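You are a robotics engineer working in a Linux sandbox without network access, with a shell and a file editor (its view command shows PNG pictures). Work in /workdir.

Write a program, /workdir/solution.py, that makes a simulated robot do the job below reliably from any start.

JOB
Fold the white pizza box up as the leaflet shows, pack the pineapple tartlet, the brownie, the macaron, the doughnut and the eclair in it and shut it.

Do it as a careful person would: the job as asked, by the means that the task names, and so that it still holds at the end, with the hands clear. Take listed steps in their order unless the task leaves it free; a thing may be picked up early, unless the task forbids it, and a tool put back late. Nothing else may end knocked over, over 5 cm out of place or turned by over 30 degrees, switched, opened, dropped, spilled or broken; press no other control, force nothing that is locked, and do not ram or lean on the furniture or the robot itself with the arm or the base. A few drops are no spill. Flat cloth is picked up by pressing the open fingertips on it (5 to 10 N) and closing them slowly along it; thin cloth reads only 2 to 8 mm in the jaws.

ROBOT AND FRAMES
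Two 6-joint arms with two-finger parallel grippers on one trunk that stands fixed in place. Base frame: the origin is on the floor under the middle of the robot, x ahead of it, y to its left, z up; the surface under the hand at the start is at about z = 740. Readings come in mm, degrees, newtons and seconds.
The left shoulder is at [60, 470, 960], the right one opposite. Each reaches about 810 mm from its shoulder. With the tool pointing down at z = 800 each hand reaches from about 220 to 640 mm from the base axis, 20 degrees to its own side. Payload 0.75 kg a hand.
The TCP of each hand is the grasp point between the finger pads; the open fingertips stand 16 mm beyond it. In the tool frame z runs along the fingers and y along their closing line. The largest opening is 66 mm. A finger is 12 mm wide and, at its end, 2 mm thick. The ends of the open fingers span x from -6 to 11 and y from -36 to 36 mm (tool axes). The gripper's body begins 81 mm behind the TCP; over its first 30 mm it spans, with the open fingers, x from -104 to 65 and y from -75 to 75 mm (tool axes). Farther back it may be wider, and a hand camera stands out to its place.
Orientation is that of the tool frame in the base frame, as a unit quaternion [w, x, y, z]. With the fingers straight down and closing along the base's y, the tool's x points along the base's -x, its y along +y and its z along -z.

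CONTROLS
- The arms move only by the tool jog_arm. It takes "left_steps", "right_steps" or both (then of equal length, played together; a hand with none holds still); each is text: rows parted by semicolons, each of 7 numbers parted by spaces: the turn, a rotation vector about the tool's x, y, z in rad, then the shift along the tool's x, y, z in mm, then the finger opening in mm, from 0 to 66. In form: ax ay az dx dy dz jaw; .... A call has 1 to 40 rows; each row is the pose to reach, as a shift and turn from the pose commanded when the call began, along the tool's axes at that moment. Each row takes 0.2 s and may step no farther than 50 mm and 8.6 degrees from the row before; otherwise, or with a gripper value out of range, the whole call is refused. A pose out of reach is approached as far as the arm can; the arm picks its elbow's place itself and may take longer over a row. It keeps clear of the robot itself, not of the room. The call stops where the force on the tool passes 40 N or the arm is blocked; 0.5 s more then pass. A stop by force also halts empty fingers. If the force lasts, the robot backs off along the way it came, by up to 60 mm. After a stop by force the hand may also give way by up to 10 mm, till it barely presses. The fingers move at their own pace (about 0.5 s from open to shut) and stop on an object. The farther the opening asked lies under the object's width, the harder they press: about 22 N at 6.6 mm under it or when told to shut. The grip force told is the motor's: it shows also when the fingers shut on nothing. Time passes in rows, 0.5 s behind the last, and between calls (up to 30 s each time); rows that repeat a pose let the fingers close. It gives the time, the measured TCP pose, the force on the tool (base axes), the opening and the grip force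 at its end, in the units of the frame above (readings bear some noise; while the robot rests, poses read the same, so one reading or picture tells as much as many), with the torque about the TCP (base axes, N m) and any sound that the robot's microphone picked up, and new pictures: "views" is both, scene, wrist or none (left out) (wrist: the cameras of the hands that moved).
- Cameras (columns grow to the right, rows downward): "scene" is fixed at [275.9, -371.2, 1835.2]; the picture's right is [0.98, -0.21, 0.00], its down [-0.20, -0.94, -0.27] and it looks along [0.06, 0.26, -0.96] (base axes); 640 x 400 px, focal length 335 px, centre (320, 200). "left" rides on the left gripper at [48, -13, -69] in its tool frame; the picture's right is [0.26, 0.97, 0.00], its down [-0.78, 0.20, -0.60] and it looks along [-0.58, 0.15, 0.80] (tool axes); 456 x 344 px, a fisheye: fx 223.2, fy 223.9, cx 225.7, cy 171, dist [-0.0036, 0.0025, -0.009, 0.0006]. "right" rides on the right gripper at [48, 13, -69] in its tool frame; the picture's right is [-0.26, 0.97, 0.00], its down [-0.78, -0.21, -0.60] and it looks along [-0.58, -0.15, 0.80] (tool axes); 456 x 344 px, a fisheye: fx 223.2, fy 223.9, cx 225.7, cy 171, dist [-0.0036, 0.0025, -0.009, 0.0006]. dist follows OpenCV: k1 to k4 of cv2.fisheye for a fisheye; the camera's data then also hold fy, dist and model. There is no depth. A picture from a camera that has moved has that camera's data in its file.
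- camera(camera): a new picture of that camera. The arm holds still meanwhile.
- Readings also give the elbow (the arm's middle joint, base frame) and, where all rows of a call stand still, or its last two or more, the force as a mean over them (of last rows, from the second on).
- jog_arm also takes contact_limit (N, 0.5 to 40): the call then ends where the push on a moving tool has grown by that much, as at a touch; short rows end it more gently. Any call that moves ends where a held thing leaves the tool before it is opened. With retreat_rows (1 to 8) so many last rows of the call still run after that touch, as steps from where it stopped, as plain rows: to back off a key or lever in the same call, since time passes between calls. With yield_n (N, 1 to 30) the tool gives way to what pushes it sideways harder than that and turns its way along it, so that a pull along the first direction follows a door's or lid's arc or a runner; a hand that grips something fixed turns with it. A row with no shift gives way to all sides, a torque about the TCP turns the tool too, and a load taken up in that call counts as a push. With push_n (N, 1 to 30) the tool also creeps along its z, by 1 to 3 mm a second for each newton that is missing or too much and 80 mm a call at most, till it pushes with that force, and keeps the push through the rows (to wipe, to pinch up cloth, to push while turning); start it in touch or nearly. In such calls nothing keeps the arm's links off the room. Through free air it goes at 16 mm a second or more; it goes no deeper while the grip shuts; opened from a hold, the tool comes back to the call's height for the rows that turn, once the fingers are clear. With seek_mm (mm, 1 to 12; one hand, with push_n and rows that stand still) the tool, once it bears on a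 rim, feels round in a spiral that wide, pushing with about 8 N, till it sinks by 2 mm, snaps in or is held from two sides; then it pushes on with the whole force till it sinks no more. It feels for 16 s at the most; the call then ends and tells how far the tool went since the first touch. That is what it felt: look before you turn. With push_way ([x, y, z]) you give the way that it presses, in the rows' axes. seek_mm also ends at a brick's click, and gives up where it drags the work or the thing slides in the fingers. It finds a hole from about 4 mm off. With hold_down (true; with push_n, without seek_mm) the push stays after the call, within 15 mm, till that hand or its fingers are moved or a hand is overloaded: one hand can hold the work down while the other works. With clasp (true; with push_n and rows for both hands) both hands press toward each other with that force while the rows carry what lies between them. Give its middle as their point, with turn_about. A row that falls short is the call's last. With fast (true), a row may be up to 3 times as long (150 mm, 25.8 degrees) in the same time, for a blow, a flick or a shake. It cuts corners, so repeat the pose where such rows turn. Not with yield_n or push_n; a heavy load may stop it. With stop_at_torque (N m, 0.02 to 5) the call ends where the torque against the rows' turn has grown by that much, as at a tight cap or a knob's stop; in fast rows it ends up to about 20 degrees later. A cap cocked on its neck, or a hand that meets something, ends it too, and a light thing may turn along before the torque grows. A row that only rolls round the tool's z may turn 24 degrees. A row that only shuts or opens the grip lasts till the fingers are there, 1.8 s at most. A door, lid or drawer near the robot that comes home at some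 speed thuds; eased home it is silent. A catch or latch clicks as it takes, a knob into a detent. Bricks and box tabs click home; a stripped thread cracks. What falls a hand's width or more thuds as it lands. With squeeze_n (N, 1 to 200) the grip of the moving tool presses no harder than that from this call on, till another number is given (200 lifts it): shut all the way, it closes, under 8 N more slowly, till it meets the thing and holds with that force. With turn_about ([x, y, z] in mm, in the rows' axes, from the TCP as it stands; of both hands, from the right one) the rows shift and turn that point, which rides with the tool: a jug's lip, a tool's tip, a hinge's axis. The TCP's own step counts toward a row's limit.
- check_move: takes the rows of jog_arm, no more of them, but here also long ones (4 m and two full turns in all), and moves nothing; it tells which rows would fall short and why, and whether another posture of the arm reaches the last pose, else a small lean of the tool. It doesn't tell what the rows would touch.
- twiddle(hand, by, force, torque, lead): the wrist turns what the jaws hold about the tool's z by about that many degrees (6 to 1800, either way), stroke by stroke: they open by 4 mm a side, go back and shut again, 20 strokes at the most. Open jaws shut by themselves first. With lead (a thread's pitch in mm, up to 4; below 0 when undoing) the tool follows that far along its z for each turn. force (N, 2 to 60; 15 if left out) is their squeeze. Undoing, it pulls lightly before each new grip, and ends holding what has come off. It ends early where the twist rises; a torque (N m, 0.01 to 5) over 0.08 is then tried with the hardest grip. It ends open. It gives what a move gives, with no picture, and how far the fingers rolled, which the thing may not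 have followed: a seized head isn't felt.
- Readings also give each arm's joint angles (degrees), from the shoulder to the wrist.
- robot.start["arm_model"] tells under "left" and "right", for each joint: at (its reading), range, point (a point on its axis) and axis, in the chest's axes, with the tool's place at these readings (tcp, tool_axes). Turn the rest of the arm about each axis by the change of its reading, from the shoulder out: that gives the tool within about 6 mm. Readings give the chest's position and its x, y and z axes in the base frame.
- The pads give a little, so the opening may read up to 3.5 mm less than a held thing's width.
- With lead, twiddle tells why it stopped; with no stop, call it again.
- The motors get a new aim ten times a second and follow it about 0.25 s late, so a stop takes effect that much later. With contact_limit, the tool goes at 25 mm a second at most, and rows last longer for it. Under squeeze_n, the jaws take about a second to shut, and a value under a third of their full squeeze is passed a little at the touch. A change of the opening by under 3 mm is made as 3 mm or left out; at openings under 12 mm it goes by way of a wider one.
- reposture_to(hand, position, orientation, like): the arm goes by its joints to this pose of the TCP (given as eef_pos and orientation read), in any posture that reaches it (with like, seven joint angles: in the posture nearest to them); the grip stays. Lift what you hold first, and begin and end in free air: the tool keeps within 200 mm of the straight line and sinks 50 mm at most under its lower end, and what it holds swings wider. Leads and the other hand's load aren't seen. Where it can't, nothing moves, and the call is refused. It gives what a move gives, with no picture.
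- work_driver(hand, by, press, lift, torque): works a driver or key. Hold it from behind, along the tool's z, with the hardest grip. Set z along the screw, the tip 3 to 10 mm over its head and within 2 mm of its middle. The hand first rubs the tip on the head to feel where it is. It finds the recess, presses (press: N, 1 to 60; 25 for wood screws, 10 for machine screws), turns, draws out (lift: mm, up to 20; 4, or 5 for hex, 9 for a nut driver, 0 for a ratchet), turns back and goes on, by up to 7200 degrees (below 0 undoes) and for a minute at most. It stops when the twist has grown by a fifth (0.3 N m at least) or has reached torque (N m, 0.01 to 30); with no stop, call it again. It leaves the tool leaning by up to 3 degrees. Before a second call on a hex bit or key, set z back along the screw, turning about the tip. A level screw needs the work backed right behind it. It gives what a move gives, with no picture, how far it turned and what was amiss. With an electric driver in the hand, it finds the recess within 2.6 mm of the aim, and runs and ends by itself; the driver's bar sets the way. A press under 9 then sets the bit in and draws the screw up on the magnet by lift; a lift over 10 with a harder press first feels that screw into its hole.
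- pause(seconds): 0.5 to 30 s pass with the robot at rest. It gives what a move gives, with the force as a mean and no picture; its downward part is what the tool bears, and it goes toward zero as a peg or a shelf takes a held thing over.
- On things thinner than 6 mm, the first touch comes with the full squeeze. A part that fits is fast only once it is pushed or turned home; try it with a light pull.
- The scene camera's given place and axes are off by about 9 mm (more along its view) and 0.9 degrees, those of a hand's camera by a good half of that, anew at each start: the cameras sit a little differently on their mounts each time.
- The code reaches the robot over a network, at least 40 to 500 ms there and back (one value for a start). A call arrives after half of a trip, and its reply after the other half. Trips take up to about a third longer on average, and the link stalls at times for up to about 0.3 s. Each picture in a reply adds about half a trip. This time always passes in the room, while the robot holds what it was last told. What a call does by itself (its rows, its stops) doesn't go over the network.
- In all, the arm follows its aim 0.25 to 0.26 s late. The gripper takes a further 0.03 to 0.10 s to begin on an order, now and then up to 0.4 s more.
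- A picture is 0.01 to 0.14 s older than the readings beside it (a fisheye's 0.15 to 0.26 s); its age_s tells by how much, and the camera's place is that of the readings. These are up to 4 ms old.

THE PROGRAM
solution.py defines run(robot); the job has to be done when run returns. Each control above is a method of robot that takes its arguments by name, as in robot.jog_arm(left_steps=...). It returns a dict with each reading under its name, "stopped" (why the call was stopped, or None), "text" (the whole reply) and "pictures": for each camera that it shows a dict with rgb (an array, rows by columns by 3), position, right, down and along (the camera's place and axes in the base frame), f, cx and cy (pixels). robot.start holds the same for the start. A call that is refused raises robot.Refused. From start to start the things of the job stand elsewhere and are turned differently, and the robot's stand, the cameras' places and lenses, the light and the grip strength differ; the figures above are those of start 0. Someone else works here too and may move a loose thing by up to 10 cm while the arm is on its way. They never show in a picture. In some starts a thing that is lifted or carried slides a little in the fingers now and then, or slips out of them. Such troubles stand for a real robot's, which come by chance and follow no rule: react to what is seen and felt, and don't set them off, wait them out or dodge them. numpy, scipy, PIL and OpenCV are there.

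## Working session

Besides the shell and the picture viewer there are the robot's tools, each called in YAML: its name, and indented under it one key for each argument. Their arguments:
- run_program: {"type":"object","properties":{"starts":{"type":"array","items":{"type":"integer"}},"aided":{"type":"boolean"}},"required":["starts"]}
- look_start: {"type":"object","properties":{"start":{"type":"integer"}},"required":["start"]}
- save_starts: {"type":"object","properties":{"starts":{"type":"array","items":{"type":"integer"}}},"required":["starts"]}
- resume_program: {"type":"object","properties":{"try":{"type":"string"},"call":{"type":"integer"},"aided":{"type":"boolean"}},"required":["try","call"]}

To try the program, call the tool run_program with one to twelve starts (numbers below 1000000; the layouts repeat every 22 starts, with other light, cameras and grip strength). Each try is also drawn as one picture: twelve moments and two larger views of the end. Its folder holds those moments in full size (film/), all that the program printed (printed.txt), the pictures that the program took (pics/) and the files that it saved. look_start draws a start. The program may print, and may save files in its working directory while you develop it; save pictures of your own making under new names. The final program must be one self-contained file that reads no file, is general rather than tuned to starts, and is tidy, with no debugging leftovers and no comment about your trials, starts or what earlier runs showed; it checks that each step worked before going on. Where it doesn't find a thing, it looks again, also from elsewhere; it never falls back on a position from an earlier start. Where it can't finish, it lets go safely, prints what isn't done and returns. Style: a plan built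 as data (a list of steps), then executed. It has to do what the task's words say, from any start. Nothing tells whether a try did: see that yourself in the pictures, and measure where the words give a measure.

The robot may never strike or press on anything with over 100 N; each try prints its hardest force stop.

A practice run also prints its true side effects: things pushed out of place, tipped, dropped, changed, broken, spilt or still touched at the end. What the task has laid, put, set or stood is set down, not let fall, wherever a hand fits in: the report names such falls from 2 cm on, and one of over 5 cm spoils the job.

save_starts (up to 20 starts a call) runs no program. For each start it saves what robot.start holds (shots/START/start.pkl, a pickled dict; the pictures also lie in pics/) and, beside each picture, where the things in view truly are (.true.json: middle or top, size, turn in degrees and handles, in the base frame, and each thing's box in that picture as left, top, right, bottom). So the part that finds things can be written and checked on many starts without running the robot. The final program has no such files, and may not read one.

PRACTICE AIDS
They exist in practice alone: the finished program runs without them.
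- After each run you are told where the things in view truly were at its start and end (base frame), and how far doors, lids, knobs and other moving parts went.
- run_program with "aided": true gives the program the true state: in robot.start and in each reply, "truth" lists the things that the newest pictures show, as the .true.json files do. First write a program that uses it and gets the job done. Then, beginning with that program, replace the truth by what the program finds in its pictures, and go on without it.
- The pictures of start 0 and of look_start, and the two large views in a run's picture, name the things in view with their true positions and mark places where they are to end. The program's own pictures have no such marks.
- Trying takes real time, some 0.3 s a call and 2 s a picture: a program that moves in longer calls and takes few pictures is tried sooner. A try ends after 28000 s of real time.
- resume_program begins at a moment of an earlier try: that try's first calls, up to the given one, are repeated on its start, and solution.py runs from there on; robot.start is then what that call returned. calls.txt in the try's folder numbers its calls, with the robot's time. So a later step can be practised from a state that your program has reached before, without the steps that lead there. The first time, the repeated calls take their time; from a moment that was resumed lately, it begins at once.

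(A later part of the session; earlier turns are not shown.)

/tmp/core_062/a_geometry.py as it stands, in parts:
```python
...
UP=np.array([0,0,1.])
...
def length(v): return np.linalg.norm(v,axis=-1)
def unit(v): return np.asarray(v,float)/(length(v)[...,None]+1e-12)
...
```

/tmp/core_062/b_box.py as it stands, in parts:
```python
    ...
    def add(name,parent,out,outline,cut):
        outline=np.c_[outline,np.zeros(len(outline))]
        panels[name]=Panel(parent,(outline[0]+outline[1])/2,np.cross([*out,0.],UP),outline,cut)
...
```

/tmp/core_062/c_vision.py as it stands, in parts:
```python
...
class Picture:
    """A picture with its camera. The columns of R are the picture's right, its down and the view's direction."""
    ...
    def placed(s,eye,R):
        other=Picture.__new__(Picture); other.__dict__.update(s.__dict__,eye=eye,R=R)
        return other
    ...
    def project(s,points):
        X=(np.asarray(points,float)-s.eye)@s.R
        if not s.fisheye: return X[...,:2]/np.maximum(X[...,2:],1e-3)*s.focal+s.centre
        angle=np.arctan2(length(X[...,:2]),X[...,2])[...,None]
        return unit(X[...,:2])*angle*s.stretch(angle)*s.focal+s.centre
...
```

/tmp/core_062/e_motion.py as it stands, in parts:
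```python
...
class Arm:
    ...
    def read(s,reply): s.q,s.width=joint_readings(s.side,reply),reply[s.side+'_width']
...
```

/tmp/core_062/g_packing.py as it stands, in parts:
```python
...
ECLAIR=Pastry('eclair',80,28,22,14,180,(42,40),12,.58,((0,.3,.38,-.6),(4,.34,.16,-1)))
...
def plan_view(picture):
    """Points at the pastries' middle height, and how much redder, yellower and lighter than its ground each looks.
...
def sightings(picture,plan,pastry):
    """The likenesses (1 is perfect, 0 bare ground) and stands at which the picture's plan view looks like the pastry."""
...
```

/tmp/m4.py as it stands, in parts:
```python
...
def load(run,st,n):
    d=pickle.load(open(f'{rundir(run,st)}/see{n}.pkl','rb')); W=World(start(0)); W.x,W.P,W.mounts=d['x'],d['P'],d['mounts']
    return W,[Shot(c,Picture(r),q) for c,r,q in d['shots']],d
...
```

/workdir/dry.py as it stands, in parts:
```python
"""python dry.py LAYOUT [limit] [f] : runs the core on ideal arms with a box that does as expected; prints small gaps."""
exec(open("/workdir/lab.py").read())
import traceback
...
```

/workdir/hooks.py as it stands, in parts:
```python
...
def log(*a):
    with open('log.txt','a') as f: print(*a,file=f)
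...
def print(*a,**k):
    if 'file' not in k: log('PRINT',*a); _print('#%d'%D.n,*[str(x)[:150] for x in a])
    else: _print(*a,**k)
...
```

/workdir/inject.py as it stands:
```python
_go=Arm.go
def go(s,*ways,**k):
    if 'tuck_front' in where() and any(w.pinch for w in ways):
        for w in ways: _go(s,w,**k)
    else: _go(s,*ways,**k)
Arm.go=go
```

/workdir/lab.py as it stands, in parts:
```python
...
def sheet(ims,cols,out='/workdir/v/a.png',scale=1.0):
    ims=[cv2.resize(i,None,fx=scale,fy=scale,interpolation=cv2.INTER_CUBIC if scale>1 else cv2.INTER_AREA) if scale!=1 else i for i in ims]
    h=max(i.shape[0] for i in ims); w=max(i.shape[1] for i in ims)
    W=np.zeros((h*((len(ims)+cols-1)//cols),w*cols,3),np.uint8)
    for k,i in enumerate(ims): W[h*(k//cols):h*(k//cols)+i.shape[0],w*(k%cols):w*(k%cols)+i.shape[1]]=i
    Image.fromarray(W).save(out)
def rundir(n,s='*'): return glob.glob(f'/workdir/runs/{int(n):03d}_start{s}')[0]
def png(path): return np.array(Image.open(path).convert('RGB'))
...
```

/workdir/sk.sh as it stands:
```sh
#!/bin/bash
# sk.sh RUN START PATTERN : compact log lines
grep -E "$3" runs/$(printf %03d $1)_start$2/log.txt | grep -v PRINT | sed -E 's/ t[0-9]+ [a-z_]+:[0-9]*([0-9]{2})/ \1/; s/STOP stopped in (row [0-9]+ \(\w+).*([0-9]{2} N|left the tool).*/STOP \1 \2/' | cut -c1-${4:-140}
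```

resume_program:
  try: "062_start2"
  call: 134
  aided: true

```text
start 2: the program ran to its end; ended at 406 s after 20 calls; force stops 0; side effects: sweets box is still touched; picture: runs/065_start2/film.png
truly, at the start (base frame, mm): white pizza box middle [441.0, -81.0, 741.0], turned 174.0 degrees; pineapple tartlet middle [539.0, 340.0, 756.0], turned 68.0 degrees; white pizza box inside top [441.0, -83.0, 743.0], turned 174.0 degrees; brownie middle [500.0, 246.0, 755.0], turned 80.0 degrees; macaron middle [466.0, 376.0, 756.0], turned 68.0 degrees; doughnut middle [390.0, 399.0, 754.0], turned 68.0 degrees; eclair middle [387.0, 294.0, 755.0], turned 76.0 degrees; baking tray middle [448.0, 323.0, 746.0], turned 68.0 degrees; white pizza box right side middle [315.0, -69.0, 741.0], turned to 0.0 degrees (shut 90.0, open 0.0); white pizza box right front ear middle [328.0, 63.0, 741.0], turned to -0.0 degrees (shut 90.0, open 0.0); white pizza box front wall middle [454.0, 50.0, 741.0], turned to -0.0 degrees (shut 90.0, open 0.0); white pizza box right back ear middle [302.0, -200.0, 741.0], turned to 0.0 degrees (shut 90.0, open 0.0); white pizza box wall top middle [457.0, 79.0, 741.0], turned to -0.0 degrees (shut 90.0, open 0.0); white pizza box inner wall middle [460.0, 107.0, 741.0], turned to 0.0 degrees (shut 90.0, open 0.0); white pizza box back wall middle [428.0, -213.0, 741.0], turned to -0.0 degrees (shut 90.0, open 0.0); white pizza box left side middle [568.0, -94.0, 741.0], turned to 0.0 degrees (shut 90.0, open 0.0)
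truly, at the end (base frame, mm): white pizza box middle [410.0, -84.0, 741.0], turned -179.0 degrees; pineapple tartlet middle [539.0, 340.0, 756.0], turned 68.0 degrees; white pizza box inside top [410.0, -86.0, 743.0], turned -179.0 degrees; brownie middle [500.0, 246.0, 755.0], turned 80.0 degrees; macaron middle [466.0, 376.0, 756.0], turned 68.0 degrees; doughnut middle [390.0, 399.0, 754.0], turned 68.0 degrees; eclair middle [387.0, 294.0, 755.0], turned 76.0 degrees; white pizza box back wall middle [412.0, -216.0, 741.0], turned to 0.1 degrees (shut 90.0, open 0.0); white pizza box left back ear middle [484.0, -185.0, 766.0], turned to 91.7 degrees (shut 90.0, open 0.0); white pizza box right back ear middle [339.0, -187.0, 766.0], turned to 92.2 degrees (shut 90.0, open 0.0); white pizza box left side middle [511.0, -82.0, 767.0], turned to 91.4 degrees (shut 90.0, open 0.0); white pizza box right side middle [309.0, -86.0, 767.0], turned to 91.4 degrees (shut 90.0, open 0.0); white pizza box wall top middle [408.0, 20.0, 793.0], turned to 80.0 degrees (shut 90.0, open 0.0); white pizza box inner wall middle [408.0, 16.0, 769.0], turned to 99.1 degrees (shut 90.0, open 0.0); white pizza box front wall middle [408.0, 23.0, 767.0], turned to 89.5 degrees (shut 90.0, open 0.0); white pizza box lid middle [414.0, -343.0, 741.0], turned to -0.1 degrees (shut 90.0, open 0.0)
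truly, parts that move: white pizza box right side turns from 90 (shut) to 0 (open) degrees: 0 at the start, 0 to 92 on the way, 91.4 at the end; white pizza box right front ear turns from 90 (shut) to 0 (open) degrees: -0 at the start, -0 to 90.9 on the way, 89.6 at the end; white pizza box front wall turns from 90 (shut) to 0 (open) degrees: -0 at the start, -0 to 90.5 on the way, 89.5 at the end; white pizza box right back ear turns from 90 (shut) to 0 (open) degrees: 0 at the start, 0 to 92.3 on the way, 92.2 at the end; white pizza box wall top turns from 90 (shut) to 0 (open) degrees: -0 at the start, -0 to 97.1 on the way, 80 at the end; white pizza box inner wall turns from 90 (shut) to 0 (open) degrees: 0 at the start, 0 to 109.7 on the way, 99.1 at the end; white pizza box back wall turns from 90 (shut) to 0 (open) degrees: -0 at the start, -0 to 0.2 on the way, 0.1 at the end; white pizza box left side turns from 90 (shut) to 0 (open) degrees: 0 at the start, 0 to 91.9 on the way, 91.4 at the end
end t405 cpu1 11 steps
```

```bash
cd /workdir; ./sk.sh 65 2 "roll_front|tuck_front|see|=="
```

```text
== STEP roll the inner wall over until its tabs click at call 134
#135 47 |l 0,175,64 off 0,1,-2 w52/52 F -7,5,4
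#136 48 |l 2,79,31 off 2,3,1 w30/30 F -9,11,8 front=88 top=92 inner=47 frontEarN=91
#137 69 |l 1,112,14 off 1,1,2 w44/44 F 3,-4,6 top=97 inner=41
#138 70 |l 0,109,17 off 0,0,5 w23/17 F -8,14,4 inner=63
#139 73 |l -1,109,17 off -1,1,5 w22/10 F 15,-24,-9 P410,-84,1 top=93 inner=67
#140 73 |l -1,108,18 off -1,0,6 w16/10 F 8,-16,-5 top=80 inner=88
#141 73 |l -1,109,19 off -1,0,7 w16/10 F -12,20,7 front=90 top=74 inner=94
#142 73 |l -1,109,16 off -1,-1,4 w18/20 F -1,1,9 inner=92
#143 73 |l -2,109,16 off -2,0,4 w17/10 F 6,-12,-6 inner=94
#144 73 |l 0,108,14 off 0,-1,2 w10/10 F 10,-16,-5 top=70 inner=110
#145 73 |l -1,109,15 off -1,0,3 w9/10 F -13,21,8 top=80 inner=101 heard: click, click
#146 73 |l 0,110,12 off 0,0,0 w20/20 F -11,19,3
#147 73 |l 1,108,12 off 1,-1,0 w9/10 F 11,-20,0 P411,-85,1
#148 73 |l 1,107,12 off 1,-1,0 w10/10 F 13,-21,-3
#149 73 |l -1,109,13 off -1,0,1 w9/10 F -12,21,5 P410,-84,1
#150 73 |l 0,110,12 off 0,0,0 w20/20 F -11,18,3 inner=99
#151 81 |l 0,118,75 off 0,0,3 w30/30 F -2,1,-6
  see 154 l+r 127 0.77 m85 [410.4 -83.7   1. ] err [ 0.4  0.3 -0. ] inner=96~2(99) 0.1s
```

```bash
cd /workdir; : > inject.py; python - <<'E'
import re,glob
for d in sorted(glob.glob('runs/062_start*')):
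    st={}
    for l in open(d+'/log.txt'):
        if l.startswith('#'):
            for k,v in re.findall(r' ([a-zA-Z]+)=(-?\d+)',l): st[k]=int(v)
    print(d[-7:],' '.join(f'{k}={v}' for k,v in sorted(st.items())))
E
ls runs/062_start3; cat runs/062_start3/printed.txt; tail -3 runs/062_start3/calls.txt | cut -c1-200
```

```text
_start1 backEarF=93 backEarN=90 front=88 frontEarF=91 frontEarN=90 inner=96 sideF=92 sideN=89 top=83
start10 back=90 backEarF=90 backEarN=90 front=90 frontEarF=90 frontEarN=90 inner=95 lid=92 lip=89 sideF=90 sideN=90 top=84 wingF=93 wingN=94
start11 back=14 backEarF=93 backEarN=92 front=88 frontEarF=90 frontEarN=90 inner=96 lid=48 lip=60 sideF=90 sideN=92 top=84 wingF=95 wingN=95
start12 back=90 backEarF=90 backEarN=90 front=88 frontEarF=90 frontEarN=90 inner=97 lid=92 lip=88 sideF=90 sideN=92 top=82 wingF=93 wingN=94
start13 back=90 backEarF=89 backEarN=89 front=89 frontEarF=89 frontEarN=90 inner=89 lid=92 lip=88 sideF=91 sideN=92 top=90 wingF=93 wingN=94
start14 back=0 backEarF=92 backEarN=91 front=41 frontEarF=90 frontEarN=91 inner=59 sideF=90 sideN=92 top=50
_start2 backEarF=92 backEarN=92 front=47 frontEarF=91 frontEarN=93 inner=54 sideF=92 sideN=92 top=55
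_start3 back=90 backEarF=90 backEarN=90 front=88 frontEarF=90 frontEarN=90 inner=95 lid=92 lip=88 sideF=92 sideN=92 top=84 wingF=92 wingN=94
_start4 back=90 backEarF=90 backEarN=90 front=88 frontEarF=90 frontEarN=90 inner=92 lid=92 lip=89 sideF=92 sideN=92 top=87 wingF=94 wingN=94
_start5 back=90 backEarF=90 backEarN=90 front=89 frontEarF=90 frontEarN=90 inner=98 lid=92 lip=88 sideF=91 sideN=92 top=81 wingF=94 wingN=95
_start6 backEarF=91 backEarN=91 front=51 frontEarF=92 frontEarN=91 inner=53 sideF=92 sideN=90 top=54
_start7 back=90 backEarF=90 backEarN=90 front=90 frontEarF=90 frontEarN=90 inner=97 lid=92 lip=89 sideF=90 sideN=92 top=83 wingF=93 wingN=94
calls.txt
film
film.png
gl247.pkl
gl249.pkl
gl251.pkl
gl258.pkl
gl260.pkl
gl262.pkl
gl269.pkl
gl271.pkl
gl273.pkl
gl280.pkl
gl282.pkl
gl284.pkl
gl291.pkl
gl293.pkl
gl295.pkl
gl302.pkl
gl306.pkl
log.txt
pics
printed.txt
see100.pkl
see102.pkl
see105.pkl
see11.pkl
see110.pkl
see113.pkl
see116.pkl
see119.pkl
see121.pkl
see124.pkl
see127.pkl
see129.pkl
see134.pkl
see138.pkl
see14.pkl
see147.pkl
see152.pkl
see158.pkl
see161.pkl
see164.pkl
see169.pkl
see174.pkl
see177.pkl
see179.pkl
see18.pkl
see184.pkl
see189.pkl
see192.pkl
see197.pkl
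see203.pkl
see206.pkl
see209.pkl
see214.pkl
see219.pkl
see222.pkl
see227.pkl
see23.pkl
see230.pkl
see238.pkl
see244.pkl
see255.pkl
see266.pkl
see27.pkl
see277.pkl
see288.pkl
see299.pkl
see305.pkl
see309.pkl
see32.pkl
see326.pkl
see36.pkl
see39.pkl
see44.pkl
see49.pkl
see57.pkl
see62.pkl
see67.pkl
see71.pkl
see74.pkl
see79.pkl
see8.pkl
see84.pkl
see95.pkl
see97.pkl
solution.py
st0.pkl
st100.pkl
st105.pkl
st116.pkl
st119.pkl
st124.pkl
st127.pkl
st138.pkl
st14.pkl
st147.pkl
st177.pkl
st192.pkl
st222.pkl
st238.pkl
st244.pkl
st247.pkl
st258.pkl
st269.pkl
st280.pkl
st291.pkl
st302.pkl
st306.pkl
st57.pkl
st95.pkl
#326 The box is folded, packed and shut.
end t760 cpu22 24 steps
324 760.6 s camera
325 760.8 s camera
326 761.0 s camera
```

```bash
cd /workdir; awk '/== STEP shut/{p=1} p' runs/062_start11/log.txt | grep -v "park\|sync" | sed -E 's/ t[0-9]+ ([a-z_]+):[0-9]*([0-9]{2})/ \1/; s/STOP stopped in (row [0-9]+ \(\w+).*([0-9]{2} N|left the tool).*/STOP \1 \2/' | cut -c1-170 | head -32; echo; awk '/== STEP shut/{p=1} p' runs/062_start13/log.txt | grep -v "park\|sync" | sed -E 's/ t[0-9]+ ([a-z_]+):[0-9]*([0-9]{2})/ \1/; s/STOP stopped in (row [0-9]+ \(\w+).*([0-9]{2} N|left the tool).*/STOP \1 \2/' | cut -c1-170 | head -50
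```

```text
== STEP shut the lid at call 300
#301 hold |l 0,103,125 off 0,0,1 w66/66 F 13,-11,-2
  see 303 l+r 188 0.77 m130 [414.7  14.2  -0.4] err [ 2.7 -0.8  0.6] 0.1s
#304 hold |l 1,105,54 off 1,2,0 w0/0 F 8,-5,21
#305 push_lid |r -2,-335,91 off -2,-1,-1 w0/0 F 0,-1,5 P412,15,0
#306 push_lid |r 1,-39,146 off 1,-1,2 w0/0 F -8,-8,4 lid=36
#307 release |l 3,103,57 off 3,0,3 w0/0 F 3,-2,-6
#308 swing_lid_over |l -1,171,150 off -1,1,0 w45/45 F -1,0,-7 P412,16,0 back=90
#309 swing_lid_over |r 1,-38,92 off 1,1,3 w0/0 F 3,2,6 lid=61
#310 shut_lid |l 0,48,131 off 0,-1,3 w45/45 F 14,-16,0 lid=63
#311 shut_lid |r 0,-112,37 off 0,-1,-1 w0/0 F -7,-5,5
#312 shut_lid |l 1,64,92 off 1,1,5 w26/27 F 11,-5,-4 P413,13,-1 back=86 lid=82 lip=112 backEarN=90 backEarF=89
#313 shut_lid |l 1,67,58 off 1,-1,5 w46/46 F 2,-2,11 P413,13,0 back=90 lip=19
#314 shut_lid |l 1,129,165 off 1,1,1 w46/46 F 12,-11,-1 P413,25,0 back=72 lid=57 lip=45
#315 shut_lid |r 1,-151,39 off 1,0,1 w0/0 F 8,5,-9 P413,28,0 back=52 lid=52
  see 320 l+r+s 203 0.76 m122 [415.2  28.9  -0.4] err [ 2.2  0.9 -0.4] top=81~2(84) backEarF=93~0(89) 2.0s
== FAILED shut the lid
== STEP fold the lip of the lid at call 320
#321 slide_formed |l 0,104,87 off 0,1,0 w65/66 F -8,9,2
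  see 323 l+r 38 0.60 m11 [415.3  28.7  -0.4] err [ 2.3  0.7 -0.4] top=81~2(84) 0.3s
#324 slide_formed |l 0,103,18 off 0,0,1 w32/32 F 3,-2,4
#325 slide_formed |l -1,104,16 off -1,1,-1 w9/10 F 1,0,7 P413,31,0 top=84
#326 slide_formed |l 0,106,17 off 0,3,0 w9/10 F -9,12,2 P413,16,0
#327 slide_formed |l 0,103,88 off 0,0,1 w66/66 F -1,1,-7
  see 329 l+r 24 0.66 m9 [415.1  14.2   0.4] err [ 2.1 -1.8  0.4] top=81~2(84) 0.4s
#330 hold |l 1,-138,219 off 1,-13,145 w65/66 F -3,2,1 back=0 lid=105 lip=68 backEarN=113 wingN=100 backEarF=114 wingF=99 STOP row 28 (left 46 N
PRINT Trouble with "fold the lip of the lid": stopped in row 28 (left hand): the force on the tool passed its limit at 46 N (the readings are from after the stop); the co
#331 let_go |l -9,-100,266 off 1,1,8 w66/65 F 12,-17,0 |r 0,-281,143 off 3,2,8 w66/66 F 6,3,-2 back=25 lid=64 lip=60 backEarN=92 wingN=95 backEarF=93 wingF=95
#332 let_go |r -1,-286,200 off 0,0,2 w66/66 F -1,1,-7 back=14 lid=48
  see 341 l+r+s 254 0.50 m75 [413.9  14.4   0.1] err [ 0.9 -1.6  0.1] top=81~2(84) back=49~1(14) lid=55~1(48) lip=37~3(60) 0.6s
== FAILED fold the lip of the lid
== STEP fold the lip of the lid at call 341

== STEP shut the lid at call 360
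#361 hold |l 0,103,127 off 0,0,3 w66/66 F 13,-10,-1
  see 363 l+r 190 0.75 m125 [416.9  12.1  -0.1] err [-1.1 -2.9 -0.1] front=94~1(90) inner=93~2(96) 0.1s
#364 hold |l 0,104,54 off 0,1,0 w0/0 F 2,-1,19
#365 push_lid |r 0,-338,84 off 0,-1,-1 w0/0 F 4,-2,4
#366 push_lid |r 0,-42,145 off 0,-3,2 w0/0 F -9,-8,4 lid=35
#367 release |l 1,103,57 off 1,0,3 w0/0 F -2,2,-7
#368 swing_lid_over |l -1,169,151 off -1,-1,1 w45/45 F -3,1,-8 P418,16,0 back=90
#369 swing_lid_over |r 1,-38,92 off 1,0,3 w0/0 F 2,2,5 lid=60
PRINT Trouble with "shut the lid": injected
#370 let_go |l -2,187,205 off -2,-2,1 w45/45 F -2,1,-8
#371 let_go |r 1,-81,130 off 0,-1,2 w0/0 F 10,7,-4 P419,17,0 back=75 lid=41
  see 376 l+r+s 246 0.73 m160 [419.7  16.8  -0.3] err [ 0.7 -1.2 -0.3] front=94~1(90) inner=93~2(96) 3.7s
== FAILED shut the lid
== STEP shut the lid at call 376
#378 hold |l -2,104,123 off -2,1,-1 w66/66 F -10,8,0
  see 380 l+r 83 0.65 m38 [420.4  13.7  -0.5] err [ 1.4 -4.3 -0.5] front=94~1(90) inner=93~2(96) 0.4s
#381 hold |l -1,102,53 off -1,-1,-1 w0/0 F 6,-5,20 top=90 inner=89
#382 push_lid |r -1,-218,188 off -1,-1,-2 w0/0 F -11,-4,1
#383 push_lid |r -2,-40,144 off -2,-1,1 w0/0 F -9,-8,3 back=80 lid=50
#384 release |l 0,101,57 off 0,-2,3 w0/0 F 1,-1,-6 P418,18,0
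#385 swing_lid_over |l -1,170,152 off -1,0,2 w45/45 F -3,0,-7
#386 swing_lid_over |r 0,-39,92 off 0,0,3 w0/0 F 1,2,5 P419,18,0 back=90 lid=60
#387 shut_lid |l -1,48,133 off -1,-1,5 w45/45 F 14,-17,0 lid=62
#388 shut_lid |r -1,-112,38 off -1,-1,0 w0/0 F -8,-6,5
#389 shut_lid |l 1,64,73 off 1,-1,1 w30/30 F -11,10,2 P419,14,0 back=87 lid=86 lip=92
#390 shut_lid |l -2,72,47 off -2,4,-6 w46/46 F 5,-3,7 P419,15,0 back=90 lid=92 lip=88
#391 shut_lid |l 0,126,166 off 0,-2,2 w46/46 F 12,-11,-1
#392 shut_lid |r 1,-152,42 off 1,-1,4 w0/0 F 9,5,-8
  see 397 l+r+s 270 0.76 m176 [418.   12.8  -0.7] err ? front=94~1(90) top=80~2(90) inner=93~2(89) 1.8s
PRINT The box is folded, packed and shut.
```

```bash
cd /workdir; cat core/g_packing.py
```

```text
'## Finding the pastries'
class Pastry(namedtuple('Pastry','name length width height rounding symmetry spot level least layers')):
    """A pastry: its size, the turn that repeats its outline (0 if round), and its spot in the box.

    layers paint it from the rim inward: depth, redness, yellowness and lightness. level is the height at which
    these colours show, and least the likeness from which it counts as seen.
    """
TARTLET=Pastry('pineapple tartlet',49,49,25,24.5,0,(-40,-57),20,.52,((0,.22,.5,-.55),(4,.18,.72,-.3),(19,.5,.65,-.7)))
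BROWNIE=Pastry('brownie',40,40,22,3,90,(-40,4),12,.68,((0,.26,.1,-1),(8,.27,.22,-.85)))
MACARON=Pastry('macaron',42,42,24,21,0,(-40,60),14,.58,((0,.44,-.17,0),))
DOUGHNUT=Pastry('doughnut',56,56,21,28,0,(40,-49),14,.45,((0,.01,.03,.28),(18,.04,.07,-.1),(22,.15,.22,-1.25)))
ECLAIR=Pastry('eclair',80,28,22,14,180,(42,40),12,.58,((0,.3,.38,-.6),(4,.34,.16,-1)))
PASTRIES=(TARTLET,BROWNIE,MACARON,DOUGHNUT,ECLAIR)
Stand=namedtuple('Stand','foot turn')
FOOT,GRAIN=TABLE+3.5,2.
def softened(colours): return cv2.GaussianBlur(np.float32(colours),(0,0),1.)*np.float32([3,1.6,1])
def plan_view(picture):
    """Points at the pastries' middle height, and how much redder, yellower and lighter than its ground each looks.

    Also tells at which of them a pastry would be seen whole and from above.
    """
    (x,y,z),plane=picture.eye,FOOT+12; steep=.8*(z-plane); reach=steep+55
    y,x=np.mgrid[max(y-reach,-200):min(y+reach,620):GRAIN,max(x-reach,185):min(x+reach,680):GRAIN]
    points=np.stack([x,y,np.full(x.shape,plane)],-1); pixels=picture.project(points)
    colours=np.log(sample(cv2.GaussianBlur(np.float32(picture.rgb),(0,0),.8),pixels)+6)@np.float32([[1,0,.33],[-1,1,.33],[0,-1,.33]])
    seen=((pixels>1)&(pixels<np.array(picture.rgb.shape[1::-1])-2)).all(-1); lit=seen&(sample(picture.clear,pixels)>1)
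    colours-=np.median(colours[lit] if lit.any() else colours,0); black=~lit&(cv2.blur(colours[...,0],(3,3))<.1)
    fingers=ndimage.binary_propagation(ndimage.binary_erosion(black,iterations=5),mask=black)
    seen&=~ndimage.binary_dilation(fingers,iterations=2)
    ground=(cv2.medianBlur(np.uint8(np.clip(colours*lit[...,None]*[250,250,100]+128,0,255)),61)-128.)/[250,250,100]
    whole=(cv2.blur(np.float32(seen),(23,23))>.85)&(length((points-picture.eye)[...,:2])<steep)&(x>235)
    return points,softened(np.clip(colours-ground,-1.35,[1,1.2,.35])*seen[...,None]),whole
def portrait(pastry,turn):
    """What plan_view should give for a pastry, and which cells count."""
    y,x=np.mgrid[-52:53:GRAIN,-52:53:GRAIN]
    corner=np.abs(np.dstack([x,y])@rz(turn)[:2,:2])-np.array([pastry.length,pastry.width])/2+pastry.rounding
    inset=pastry.rounding-length(np.maximum(corner,0))-np.minimum(corner.max(2),0); look=np.zeros((*x.shape,3))
    for depth,*colour in pastry.layers: look+=np.clip((inset-depth)/2+1,0,1)[...,None]*(colour-look)
    return softened(look),np.float32(np.clip(inset/4+(1.3 if pastry is DOUGHNUT else 2.6),0,1))
def sightings(picture,plan,pastry):
    """The likenesses (1 is perfect, 0 bare ground) and stands at which the picture's plan view looks like the pastry."""
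    (points,colours,whole),turns,scores=plan,np.arange(0,pastry.symmetry or 1,7.5),[]
    for turn in turns:
        look,counts=portrait(pastry,turn)
        overlap=sum(cv2.filter2D(colours[...,k],-1,look[...,k]*counts) for k in range(3))
        scores.append((2*overlap-cv2.filter2D(np.square(colours).sum(2),-1,counts))/(np.square(look).sum(2)*counts).sum())
    scores=np.array(scores); best=scores.max(0)
    for row,column in np.argwhere(whole&(best>.2)&(best==ndimage.maximum_filter(best,15))):
        near=np.s_[max(0,row-4):row+5,max(0,column-4):column+5]; weights=np.maximum(scores[:,near[0],near[1]]-best[row,column]+.05,0)
        point=picture.ground(picture.project(np.average(points[near],(0,1),weights.sum(0))),FOOT+pastry.level)
        turn=turns[scores[:,row,column].argmax()]; turn+=np.average(wrapped(turns-turn,pastry.symmetry or 1),weights=weights.sum((1,2)))
        yield best[row,column],Stand(point-pastry.level*UP,turn)
class Stock:
    """Where the pastries stand. Those in the box are kept in its frame, so that they move with it."""
    def __init__(s,rig): s.rig,s.loose,s.packed=rig,{},{}
    @property
    def stands(s):
        return {**s.loose,**{pastry:Stand(s.rig.at(*foot),turn+s.rig.world.pose[2]) for pastry,(foot,turn) in s.packed.items()}}
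    def forget(s,pastry): s.loose.pop(pastry,None); s.packed.pop(pastry,None)
    def note(s,pastry,stand):
        s.forget(pastry); foot=s.rig.local(stand.foot)
        if np.abs(foot[:2]).max()<106-pastry.width/2: s.packed[pastry]=Stand(foot,stand.turn-s.rig.world.pose[2])
        else: s.loose[pastry]=stand
    def glance(s):
        """Notes the pastries that the left camera sees, and tells which these are. Expected ones need less likeness."""
        picture=s.rig.world.view(s.rig.shot('left')); plan,known,options,seen=plan_view(picture),s.stands,[],{}
        for pastry in PASTRIES:
            for likeness,stand in sightings(picture,plan,pastry):
                expected=pastry in known and length(stand.foot-known[pastry].foot)<16
                if likeness+.2*expected>pastry.least and (expected or pastry not in s.packed): options.append((likeness+.1*expected,pastry,stand))
        for _,pastry,stand in sorted(options,key=lambda option:-option[0]):
            if pastry not in seen and all(length(stand.foot-other)>32 for other in seen.values()):
                seen[pastry]=stand.foot; s.note(pastry,stand)
        return seen
    def confirm(s,pastry,within):
        """Tells whether the pastry is seen where it was; forgets where it was if it is not seen at all."""
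        before,now=s.stands[pastry].foot,s.glance().get(pastry)
        if now is None: s.forget(pastry)
        return now is not None and length(now-before)<within
TRAY_VIEWS=[Way((410,y,1000),aimed(-90,0),WIDEST,rest=2) for y in (390,290,190)]
OTHER_VIEWS=[Way((x,y,940),aimed(0,0),WIDEST,rest=2) for x,y in ((340,230),(440,200),(540,230),(540,400),(440,430),(340,400))]
def box_view(rig): return rig.way((0,20,240),aimed(-90,0),WIDEST,rest=2)
def find_pastries(rig,*pastries):
    """Looks from one place after the other until it knows where the pastries stand."""
    for view in (*TRAY_VIEWS,box_view(rig),*OTHER_VIEWS,None):
        missing=[pastry.name for pastry in pastries if pastry not in rig.stock.stands]
        if not missing: return
        if not view: raise Trouble('not to be seen: '+', '.join(missing))
        rig.release(rig.left); rig.left.travel(view); rig.stock.glance()
'## Packing'
CARRY_TILT,GRIP_HEIGHT,OVER_PASTRIES,OVER_RIM=12.,8.,37.,63.
LEAFLET=np.vstack([block((590,900),(-100,500),(TABLE,)),block((780,900),(-100,500),(TABLE+265,))])
PLATFORM=block((-100,170),(-610,610),(790,833))
FURNITURE=[Placed(Solid(corners,15.),np.eye(3),np.zeros(3)) for corners in (LEAFLET,PLATFORM)]
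def pastry_solid(pastry,stand):
    ring=[(1,1),(1,-1),(-1,1),(-1,-1)] if pastry.symmetry else [(cos(a),sin(a)) for a in range(0,360,30)]
    corners=[(a*pastry.length/2,b*pastry.width/2,z) for a,b in ring for z in (0,pastry.height)]
    return Placed(Solid(np.array(corners)),rz(stand.turn),stand.foot)
def obstacles(rig,pastry):
    """The other pastries and the panels of the box."""
    others=[pastry_solid(*pair) for pair in rig.stock.stands.items() if pair[0] is not pastry]
    return others+box_solids(rig.world.pose,rig.world.angles)[1:]
def grasp(rig,pastry):
    """The waypoint for taking a pastry that keeps the hand farthest from everything else."""
    arm,stand,around,options=rig.left,rig.stock.stands[pastry],obstacles(rig,pastry),[]
    for heading in stand.turn+np.arange(0,360,pastry.symmetry or 15):
        way=arm.eased(Way(stand.foot+UP*GRIP_HEIGHT,aimed(heading,CARRY_TILT),min(WIDEST,pastry.width+18))); q=arm.joints(way)
        if q is not None and arm.joints(arm.eased(way.up(70))) is not None:
            room=gap(finger_solids(way),around,12)+arm.clearance(way,FURNITURE,24)
            strain=abs(wrapped(heading-rig.world.pose[2]+90))/30+max(0,abs(q[5])-140)/3+max(0,q[4]-110)/2
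            options.append((room-strain,way))
    if not options: raise Trouble(f'the {pastry.name} is out of reach')
    return max(options,key=lambda option:option[0])[1]
def pick_up(rig,pastry):
    """Makes sure of the pastry's place from above and from close by, and grips it gently. Tells if it is in the hand."""
    arm=rig.left; arm.travel(grasp(rig,pastry).up(70,rest=2))
    if not rig.stock.confirm(pastry,25): return False
    take=grasp(rig,pastry); arm.go(take.up(28,rest=2)); miss=(arm.here.at-arm.way.at)*[1,1,0]
    if rig.stock.confirm(pastry,10):
        arm.go(take.plus(-.7*miss,speed=40,rest=1)); arm.go(arm.way.but(jaw=pastry.width,pinch=True,rest=6),squeeze_n=4)
        if pastry.width-15<arm.width<pastry.width+6: return True
        arm.go(arm.way.but(jaw=WIDEST,pinch=False,rest=2),squeeze_n=200)
    arm.go(arm.way.up(50))
    return False
def free_spot(rig,pastry):
    """The pastry's spot in the box or, if something lies there, the nearest one with room for it and the fingers."""
    def room(spot):
        way=rig.way((*spot,CARD+GRIP_HEIGHT),aimed(-90,CARRY_TILT),pastry.width+9)
        return gap([pastry_solid(pastry,Stand(rig.at(*spot,CARD),rig.world.pose[2]+90)),*finger_solids(way)],around,5)
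    around=obstacles(rig,pastry); spots=[pastry.spot]+[(u,v) for u in range(-60,61,12) for v in range(-72,73,12)]
    spots.sort(key=lambda spot:length(np.subtract(spot,pastry.spot)))
    return next((spot for spot in spots if room(spot)>=5),None) or max(spots,key=room)
def put_in(rig,pastry):
    """Carries the pastry low, lifts it over the front wall, sets it down and looks whether it lies there."""
    def holding(v,z,**more): return rig.way((u,v,z+height),aimed(-90,CARRY_TILT),pastry.width,pinch=True,**{'speed':150,**more})
    arm,stock,reach=rig.left,rig.stock,pastry.length/2+8
    height=arm.here.at[2]-FOOT; stock.forget(pastry); u,v=free_spot(rig,pastry)
    if rig.local(arm.way.at)[1]>HALF_DEPTH+reach+30:
        arm.go(arm.way.up(OVER_PASTRIES-3,speed=80),holding(HALF_DEPTH+reach+25,OVER_PASTRIES),slips=0)
        rig.world.loosen(2,.6); rig.world.find([rig.shot('right')]); rising=holding(HALF_DEPTH+reach,OVER_RIM)
    else: rising=arm.way.up(OVER_RIM,speed=80)
    arm.go(rising,holding(max(v,98-reach),OVER_RIM),holding(v,OVER_PASTRIES-3),holding(v,CARD-1.5,speed=50,rest=1),slips=0)
    clear=arm.way.but(jaw=min(WIDEST,pastry.width+9),pinch=False,rest=2)
    arm.go(clear,clear.up(35,speed=100),clear.up(70,jaw=WIDEST,speed=120,rest=2),squeeze_n=200)
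    stock.note(pastry,Stand(rig.at(u,v,CARD),rig.world.pose[2]+90)); stock.confirm(pastry,16)
def pack(rig,pastry):
    """Takes a pastry from wherever it stands into the box."""
    bring_to(rig,PACKING_PLACE); rig.park(rig.right); rig.release(rig.left)
    for _ in range(5):
        find_pastries(rig,pastry)
        if pastry in rig.stock.packed: return
        if pick_up(rig,pastry): return put_in(rig,pastry)
    raise Trouble(f'the {pastry.name} is not to be gripped')
def look_over(rig):
    """Makes sure that all the pastries lie in the box, looking closely at any that does not show from high up."""
    rig.left.travel(box_view(rig)); rig.look(*HANDS); seen=rig.stock.glance()
    for pastry in PASTRIES:
        if pastry not in seen:
            rig.left.travel(Way(rig.stock.stands[pastry].foot+UP*85,rig.axes@aimed(-90,CARRY_TILT),WIDEST,rest=2)); rig.stock.confirm(pastry,16)
```

```bash
cd /workdir; for s in 11 7; do echo "-- $s"; awk '/== STEP find the past/{p=1} /== STEP shut/{p=0} p' runs/062_start$s/log.txt | grep -E "glance|pick_up|put_in|FAIL" | sed -E 's/ t[0-9]+ ([a-z_]+):[0-9]*([0-9]{2})/ \1/; s/  glance ([0-9]+) ([a-z_]+):[0-9]+/g\1/' | grep -vE "^#.*pick_up.*w66/66|^#.*put_in.*w66/66" | cut -c1-150 | head -44; done; for s in 3 4 5 10 12 13; do grep glance runs/062_start$s/log.txt | tail -1 | cut -c20-170; done; grep -c glance runs/062_start*/log.txt | tr '\n' ' '
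```

```text
-- 11
g241 pin 0.85 e3,-1 | bro 0.94 e3,-3 0d | mac 0.93 e2,-3 | dou 0.75 e2,-4 | ecl 0.73 e3,-1 -2d
g243 pin 0.83 e2,0
g245 pin 0.71 e2,0
#247 pick_up |l -62,261,11 off 0,1,-1 w47/49 F -2,2,6
#248 put_in |l -40,166,45 off 0,2,0 w47/49 F -8,6,1
#250 put_in |l -41,-54,9 off -1,3,0 w47/49 F -5,9,6
g252 pin 0.82 e-1,1 in
#253 pick_up |l -50,359,82 off 1,-1,1 w57/58 F 11,-4,-3
g254 (pin 0.40) | bro 0.89 e3,-1 -1d | (ecl 0.54)
#255 pick_up |l -52,362,39 off -1,0,-1 w57/58 F 0,-1,5
g256 bro 0.81 e3,2 1d | (ecl 0.57)
#257 pick_up |l -51,362,11 off -1,1,-1 w57/58 F -1,0,5
#258 pick_up |l -50,362,10 off -1,1,-2 w33/40 F -4,-1,4
#259 put_in |l -40,161,44 off 0,2,1 w33/40 F -9,8,3
#261 put_in |l -41,7,8 off -1,3,0 w33/40 F -6,7,5
g263 bro 0.84 e-1,0 -3d in | (ecl 0.60)
#264 pick_up |l 22,246,82 off 0,1,1 w60/60 F 12,-6,-4
g265 (pin 0.39) | (bro 0.67) | mac 0.94 e2,-2 | ecl 0.92 e5,0 1d
#266 pick_up |l 22,247,40 off 0,0,0 w60/60 F 2,-2,4
g267 mac 0.88 e4,-2
#268 pick_up |l 22,247,13 off 0,0,1 w60/60 F 2,0,4
#269 pick_up |l 22,247,11 off 0,1,0 w41/42 F -4,0,4
#270 put_in |l -40,162,44 off 0,2,0 w41/42 F -10,8,2
#272 put_in |l -41,62,9 off -1,2,0 w41/42 F -2,3,6
g274 bro 0.75 e-1,5 2d in | mac 0.85 e0,0 in | (dou 0.29) | (ecl 0.54)
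g276 dou 0.77 e1,-4
g278 dou 0.60 e2,-4
#280 pick_up |l 98,245,10 off -1,0,-2 w47/56 F 1,1,5
#281 put_in |l 38,169,45 off 2,2,2 w48/56 F 14,-7,-6
#283 put_in |l 37,-48,9 off 1,0,2 w48/56 F 3,-4,5
g285 pin 0.75 e1,1 in | dou 0.84 e-1,-2 in | (ecl 0.40)
#286 pick_up |l 74,351,83 off 0,0,2 w46/46 F 13,-5,-4
g287 ecl 0.89 e5,-1 -0d
#288 pick_up |l 75,351,41 off 0,1,2 w46/46 F 1,-1,5
g289 ecl 0.90 e5,-1 -0d
#290 pick_up |l 75,349,13 off 1,1,1 w46/46 F 2,0,5
#291 pick_up |l 74,349,11 off -1,0,-1 w27/28 F 0,0,4
#292 put_in |l 42,182,46 off 0,2,1 w27/28 F -11,8,1
#294 put_in |l 42,40,10 off 0,0,2 w27/28 F 3,-3,4
g296 (bro 0.55) | mac 0.82 e1,-1 in | ecl 0.93 e1,-2 -1d in
g300 pin 0.84 e-1,4 in | bro 0.83 e-2,1 -1d in | mac 0.93 e-1,-1 in | dou 0.70 e-4,2 in | ecl 0.75 e-2,1 -0d in
-- 7
g252 pin 0.86 e5,-1 | bro 0.94 e4,-1 -0d | mac 0.94 e3,-2 | dou 0.71 e2,-3 | ecl 0.67 e59,230 73d
g254 pin 0.83 e3,1
g256 pin 0.70 e3,0
#258 pick_up |l -59,355,10 off -1,0,-1 w48/49 F -4,3,4
#259 put_in |l -42,168,43 off -2,3,-1 w47/49 F -9,7,1
#261 put_in |l -41,-55,9 off -1,2,1 w47/49 F -3,4,5
g263 pin 0.81 e1,0 in
#264 pick_up |l 38,387,83 off -1,0,2 w57/58 F 12,-2,-3
g265 (pin 0.36) | bro 0.88 e4,0 -0d | (ecl 0.57)
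#266 pick_up |l 38,389,40 off -2,1,0 w57/58 F 4,0,4
g267 bro 0.77 e8,-4 1d | (ecl 0.60)
#268 pick_up |l 39,388,12 off -2,1,0 w57/58 F -9,1,4
#269 pick_up |l 42,387,12 off 1,0,0 w34/40 F -7,0,3
#270 put_in |l -40,161,44 off 0,1,-1 w34/40 F -9,8,2
#272 put_in |l -41,5,10 off -1,1,1 w34/40 F -2,4,7
g274 bro 0.84 e2,-1 -1d in | (ecl 0.61)
#275 pick_up |l -38,272,84 off -1,-2,3 w60/60 F 11,-5,-4
g276 mac 0.95 e3,-1
#277 pick_up |l -38,275,40 off -2,0,0 w60/60 F 3,-2,5
g278 mac 0.84 e3,-2
#279 pick_up |l -37,276,12 off -2,1,1 w60/60 F 2,-2,3
#280 pick_up |l -38,277,10 off -2,2,-2 w42/42 F -3,1,3
#281 put_in |l -40,162,44 off 0,2,1 w42/42 F -9,8,1
#283 put_in |l -40,61,9 off 0,1,1 w42/42 F 3,-2,5
g285 mac 0.78 e3,1 in | (dou 0.30) | (ecl 0.49)
g287 (bro 0.64) | dou 0.79 e2,-1 | ecl 0.75 e9,-7 -2d
g289 dou 0.54 e2,-1
#291 pick_up |l -7,203,12 off -2,1,0 w46/56 F 0,0,6
#292 put_in |l 35,169,45 off -1,1,0 w46/56 F -11,8,1
#294 put_in |l 35,-47,11 off -1,1,2 w46/56 F -2,4,5
#295 put_in |l 36,-49,83 off 0,-1,3 w65/66 F -2,2,-6
g296 pin 0.74 e4,1 in | dou 0.84 e2,-2 in
#297 pick_up |l 82,264,84 off -1,0,3 w45/46 F 14,-5,-3
g298 (pin 0.32) | (bro 0.67) | ecl 0.75 e2,1 -1d
#299 pick_up |l 75,272,40 off -1,0,0 w45/46 F 4,-2,5
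g300 (bro 0.59) | ecl 0.85 e5,-5 1d
#301 pick_up |l 75,272,11 off -1,1,0 w45/46 F 1,-2,4
#302 pick_up |l 75,273,11 off -2,1,-1 w27/28 F -4,1,4
#303 put_in |l 42,181,44 off 0,2,0 w27/28 F -11,6,2
#305 put_in |l 40,42,9 off -2,2,1 w27/28 F -11,11,7
g307 (bro 0.61) | mac 0.80 e3,-1 in | ecl 0.88 e3,0 -1d in
g311 pin 0.84 e2,0 in | bro 0.87 e2,-1 -0d in | mac 0.94 e3,-2 in | dou 0.75 e2,-2 in | ecl 0.85 e3,0 -1d in
ver:1861 pin 0.84 e-2,1 in | bro 0.89 e-3,-1 -0d in | mac 0.93 e-2,-1 in | dou 0.75 e-4,-2 in | ecl 0.80 e-1,0 -2d in
m:1721 (pin 0.35) | bro 0.69 e0,4 -2d in | mac 0.79 e1,2 in | ecl 0.79 e2,8 2d in
ver:1861 pin 0.85 e-2,3 in | bro 0.85 e-2,1 -1d in | mac 0.88 e-1,1 in | dou 0.81 e-3,2 in | ecl 0.86 e0,1 -1d in
ver:1861 pin 0.85 e-1,2 in | bro 0.87 e-2,1 -0d in | mac 0.94 e-1,0 in | dou 0.76 e-2,0 in | ecl 0.79 e-1,2 -2d in
ver:1861 pin 0.83 e0,3 in | bro 0.82 e1,1 -1d in | mac 0.92 e1,0 in | dou 0.71 e-2,0 in | ecl 0.85 e1,1 -1d in
ver:1861 pin 0.84 e-1,3 in | bro 0.81 e-2,1 -1d in | mac 0.92 e-1,0 in | dou 0.77 e-3,0 in | ecl 0.89 e-1,2 -1d in
runs/062_start1/log.txt:0 runs/062_start10/log.txt:17 runs/062_start11/log.txt:17 runs/062_start12/log.txt:17 runs/062_start13/log.txt:17 runs/062_start14/log.txt:0 runs/062_start2/log.txt:0 runs/062_start3/log.txt:17 runs/062_start4/log.txt:18 runs/062_start5/log.txt:18 runs/062_start6/log.txt:0 runs/062_start7/log.txt:17 
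```

```bash
cd /workdir; cat > /tmp/m5.py <<'E'
exec(open('/workdir/lab.py').read())
d=pickle.load(open(rundir(62,7)+'/gl252.pkl','rb')); p=Picture(d['raw']).placed(d['eye'],d['R']); plan=plan_view(p); im=cv2.resize(p.rgb,None,fx=2,fy=2)
print(d['things']['eclair']['centre'],d['eye'])
for l,s in sightings(p,plan,ECLAIR):
    x,y=p.project(s.foot+UP*12)*2; print(round(l,2),s); cv2.circle(im,(int(x),int(y)),5,(255,0,0),1); cv2.putText(im,'%.2f'%l,(int(x)+5,int(y)),0,.5,(255,255,0),1)
sheet([im],1)
E
python /tmp/m5.py
```

```text
[486.0, 285.0, 755.0] [ 395.8  435.1 1085.9]
0.24 Stand(foot=array([245.7, 284.2, 743.5]), turn=np.float64(94.7398741817264))
0.6 Stand(foot=array([489.4, 286.4, 743.5]), turn=np.float64(117.12722423649053))
0.24 Stand(foot=array([365.5, 369.6, 743.5]), turn=np.float64(24.74085444544985))
0.3 Stand(foot=array([247.8, 409.4, 743.5]), turn=np.float64(90.24378295276219))
0.57 Stand(foot=array([454. , 408.5, 743.5]), turn=np.float64(88.2503876132513))
0.67 Stand(foot=array([547.5, 514.4, 743.5]), turn=np.float64(9.527685392374543))
```

View /workdir/v/a.png

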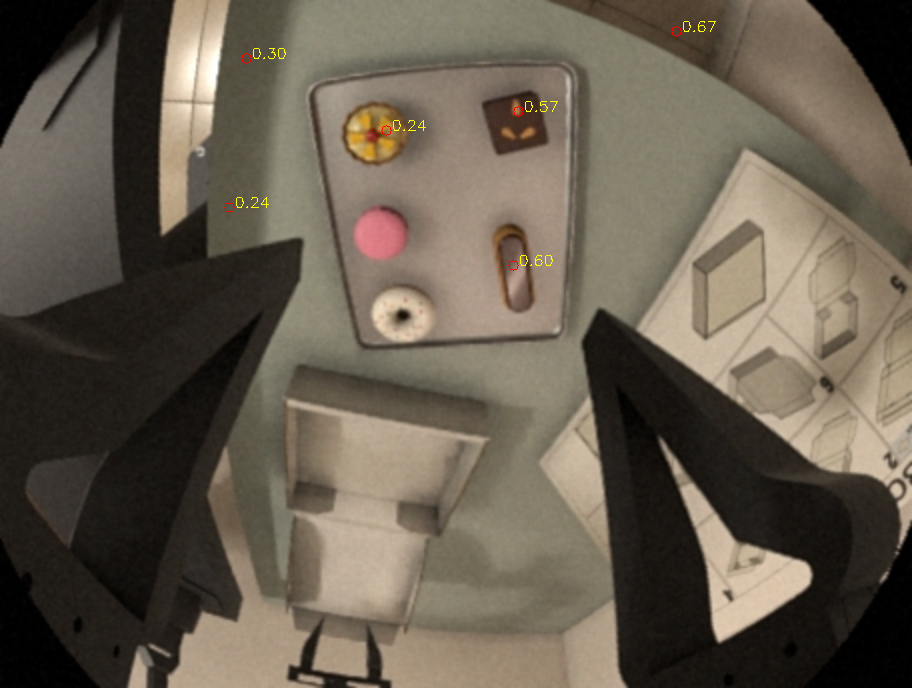

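```bash
cd /workdir; ls v | head -30; ls runs/062_start7/pics | head -8; ls runs/062_start7/pics | wc -l; python - <<'E'
import json
for t in json.load(open('/workdir/shots/7/pics/000_scene.true.json'))['things']:
    if 'leaf' in t['name'] or 'instr' in t['name']: print(t)
E
```

```text
a.png
b.png
m0.png
m1.png
m2.png
m3.png
000_left.json
000_left.png
000_right.json
000_right.png
000_scene.json
000_scene.png
003_left.json
003_left.png
230
```

```bash
cd /workdir; cat > /tmp/m6.py <<'E'
exec(open('/workdir/lab.py').read())
best=[]
for f in glob.glob('/workdir/runs/062_start*/pics/*_left.json')+glob.glob('/workdir/runs/062_start*/pics/*_right.json'):
    d=json.load(open(f)); e=np.array(d['position']); a=np.array(d['along']); v=np.array([720,165,800])-e
    best.append((np.degrees(np.arccos(a@unit(v)))/60+length(v)/300,f))
best.sort(); ims=[];seen=set()
for _,f in best:
    k=f.split('/')[3]
    if k in seen: continue
    seen.add(k); ims.append(png(f[:-4]+'png')); print(f)
    if len(ims)==2: break
sheet(ims,2,scale=1.6)
E
python /tmp/m6.py
```

```text
/workdir/runs/062_start13/pics/295_left.json
/workdir/runs/062_start5/pics/306_left.json
```

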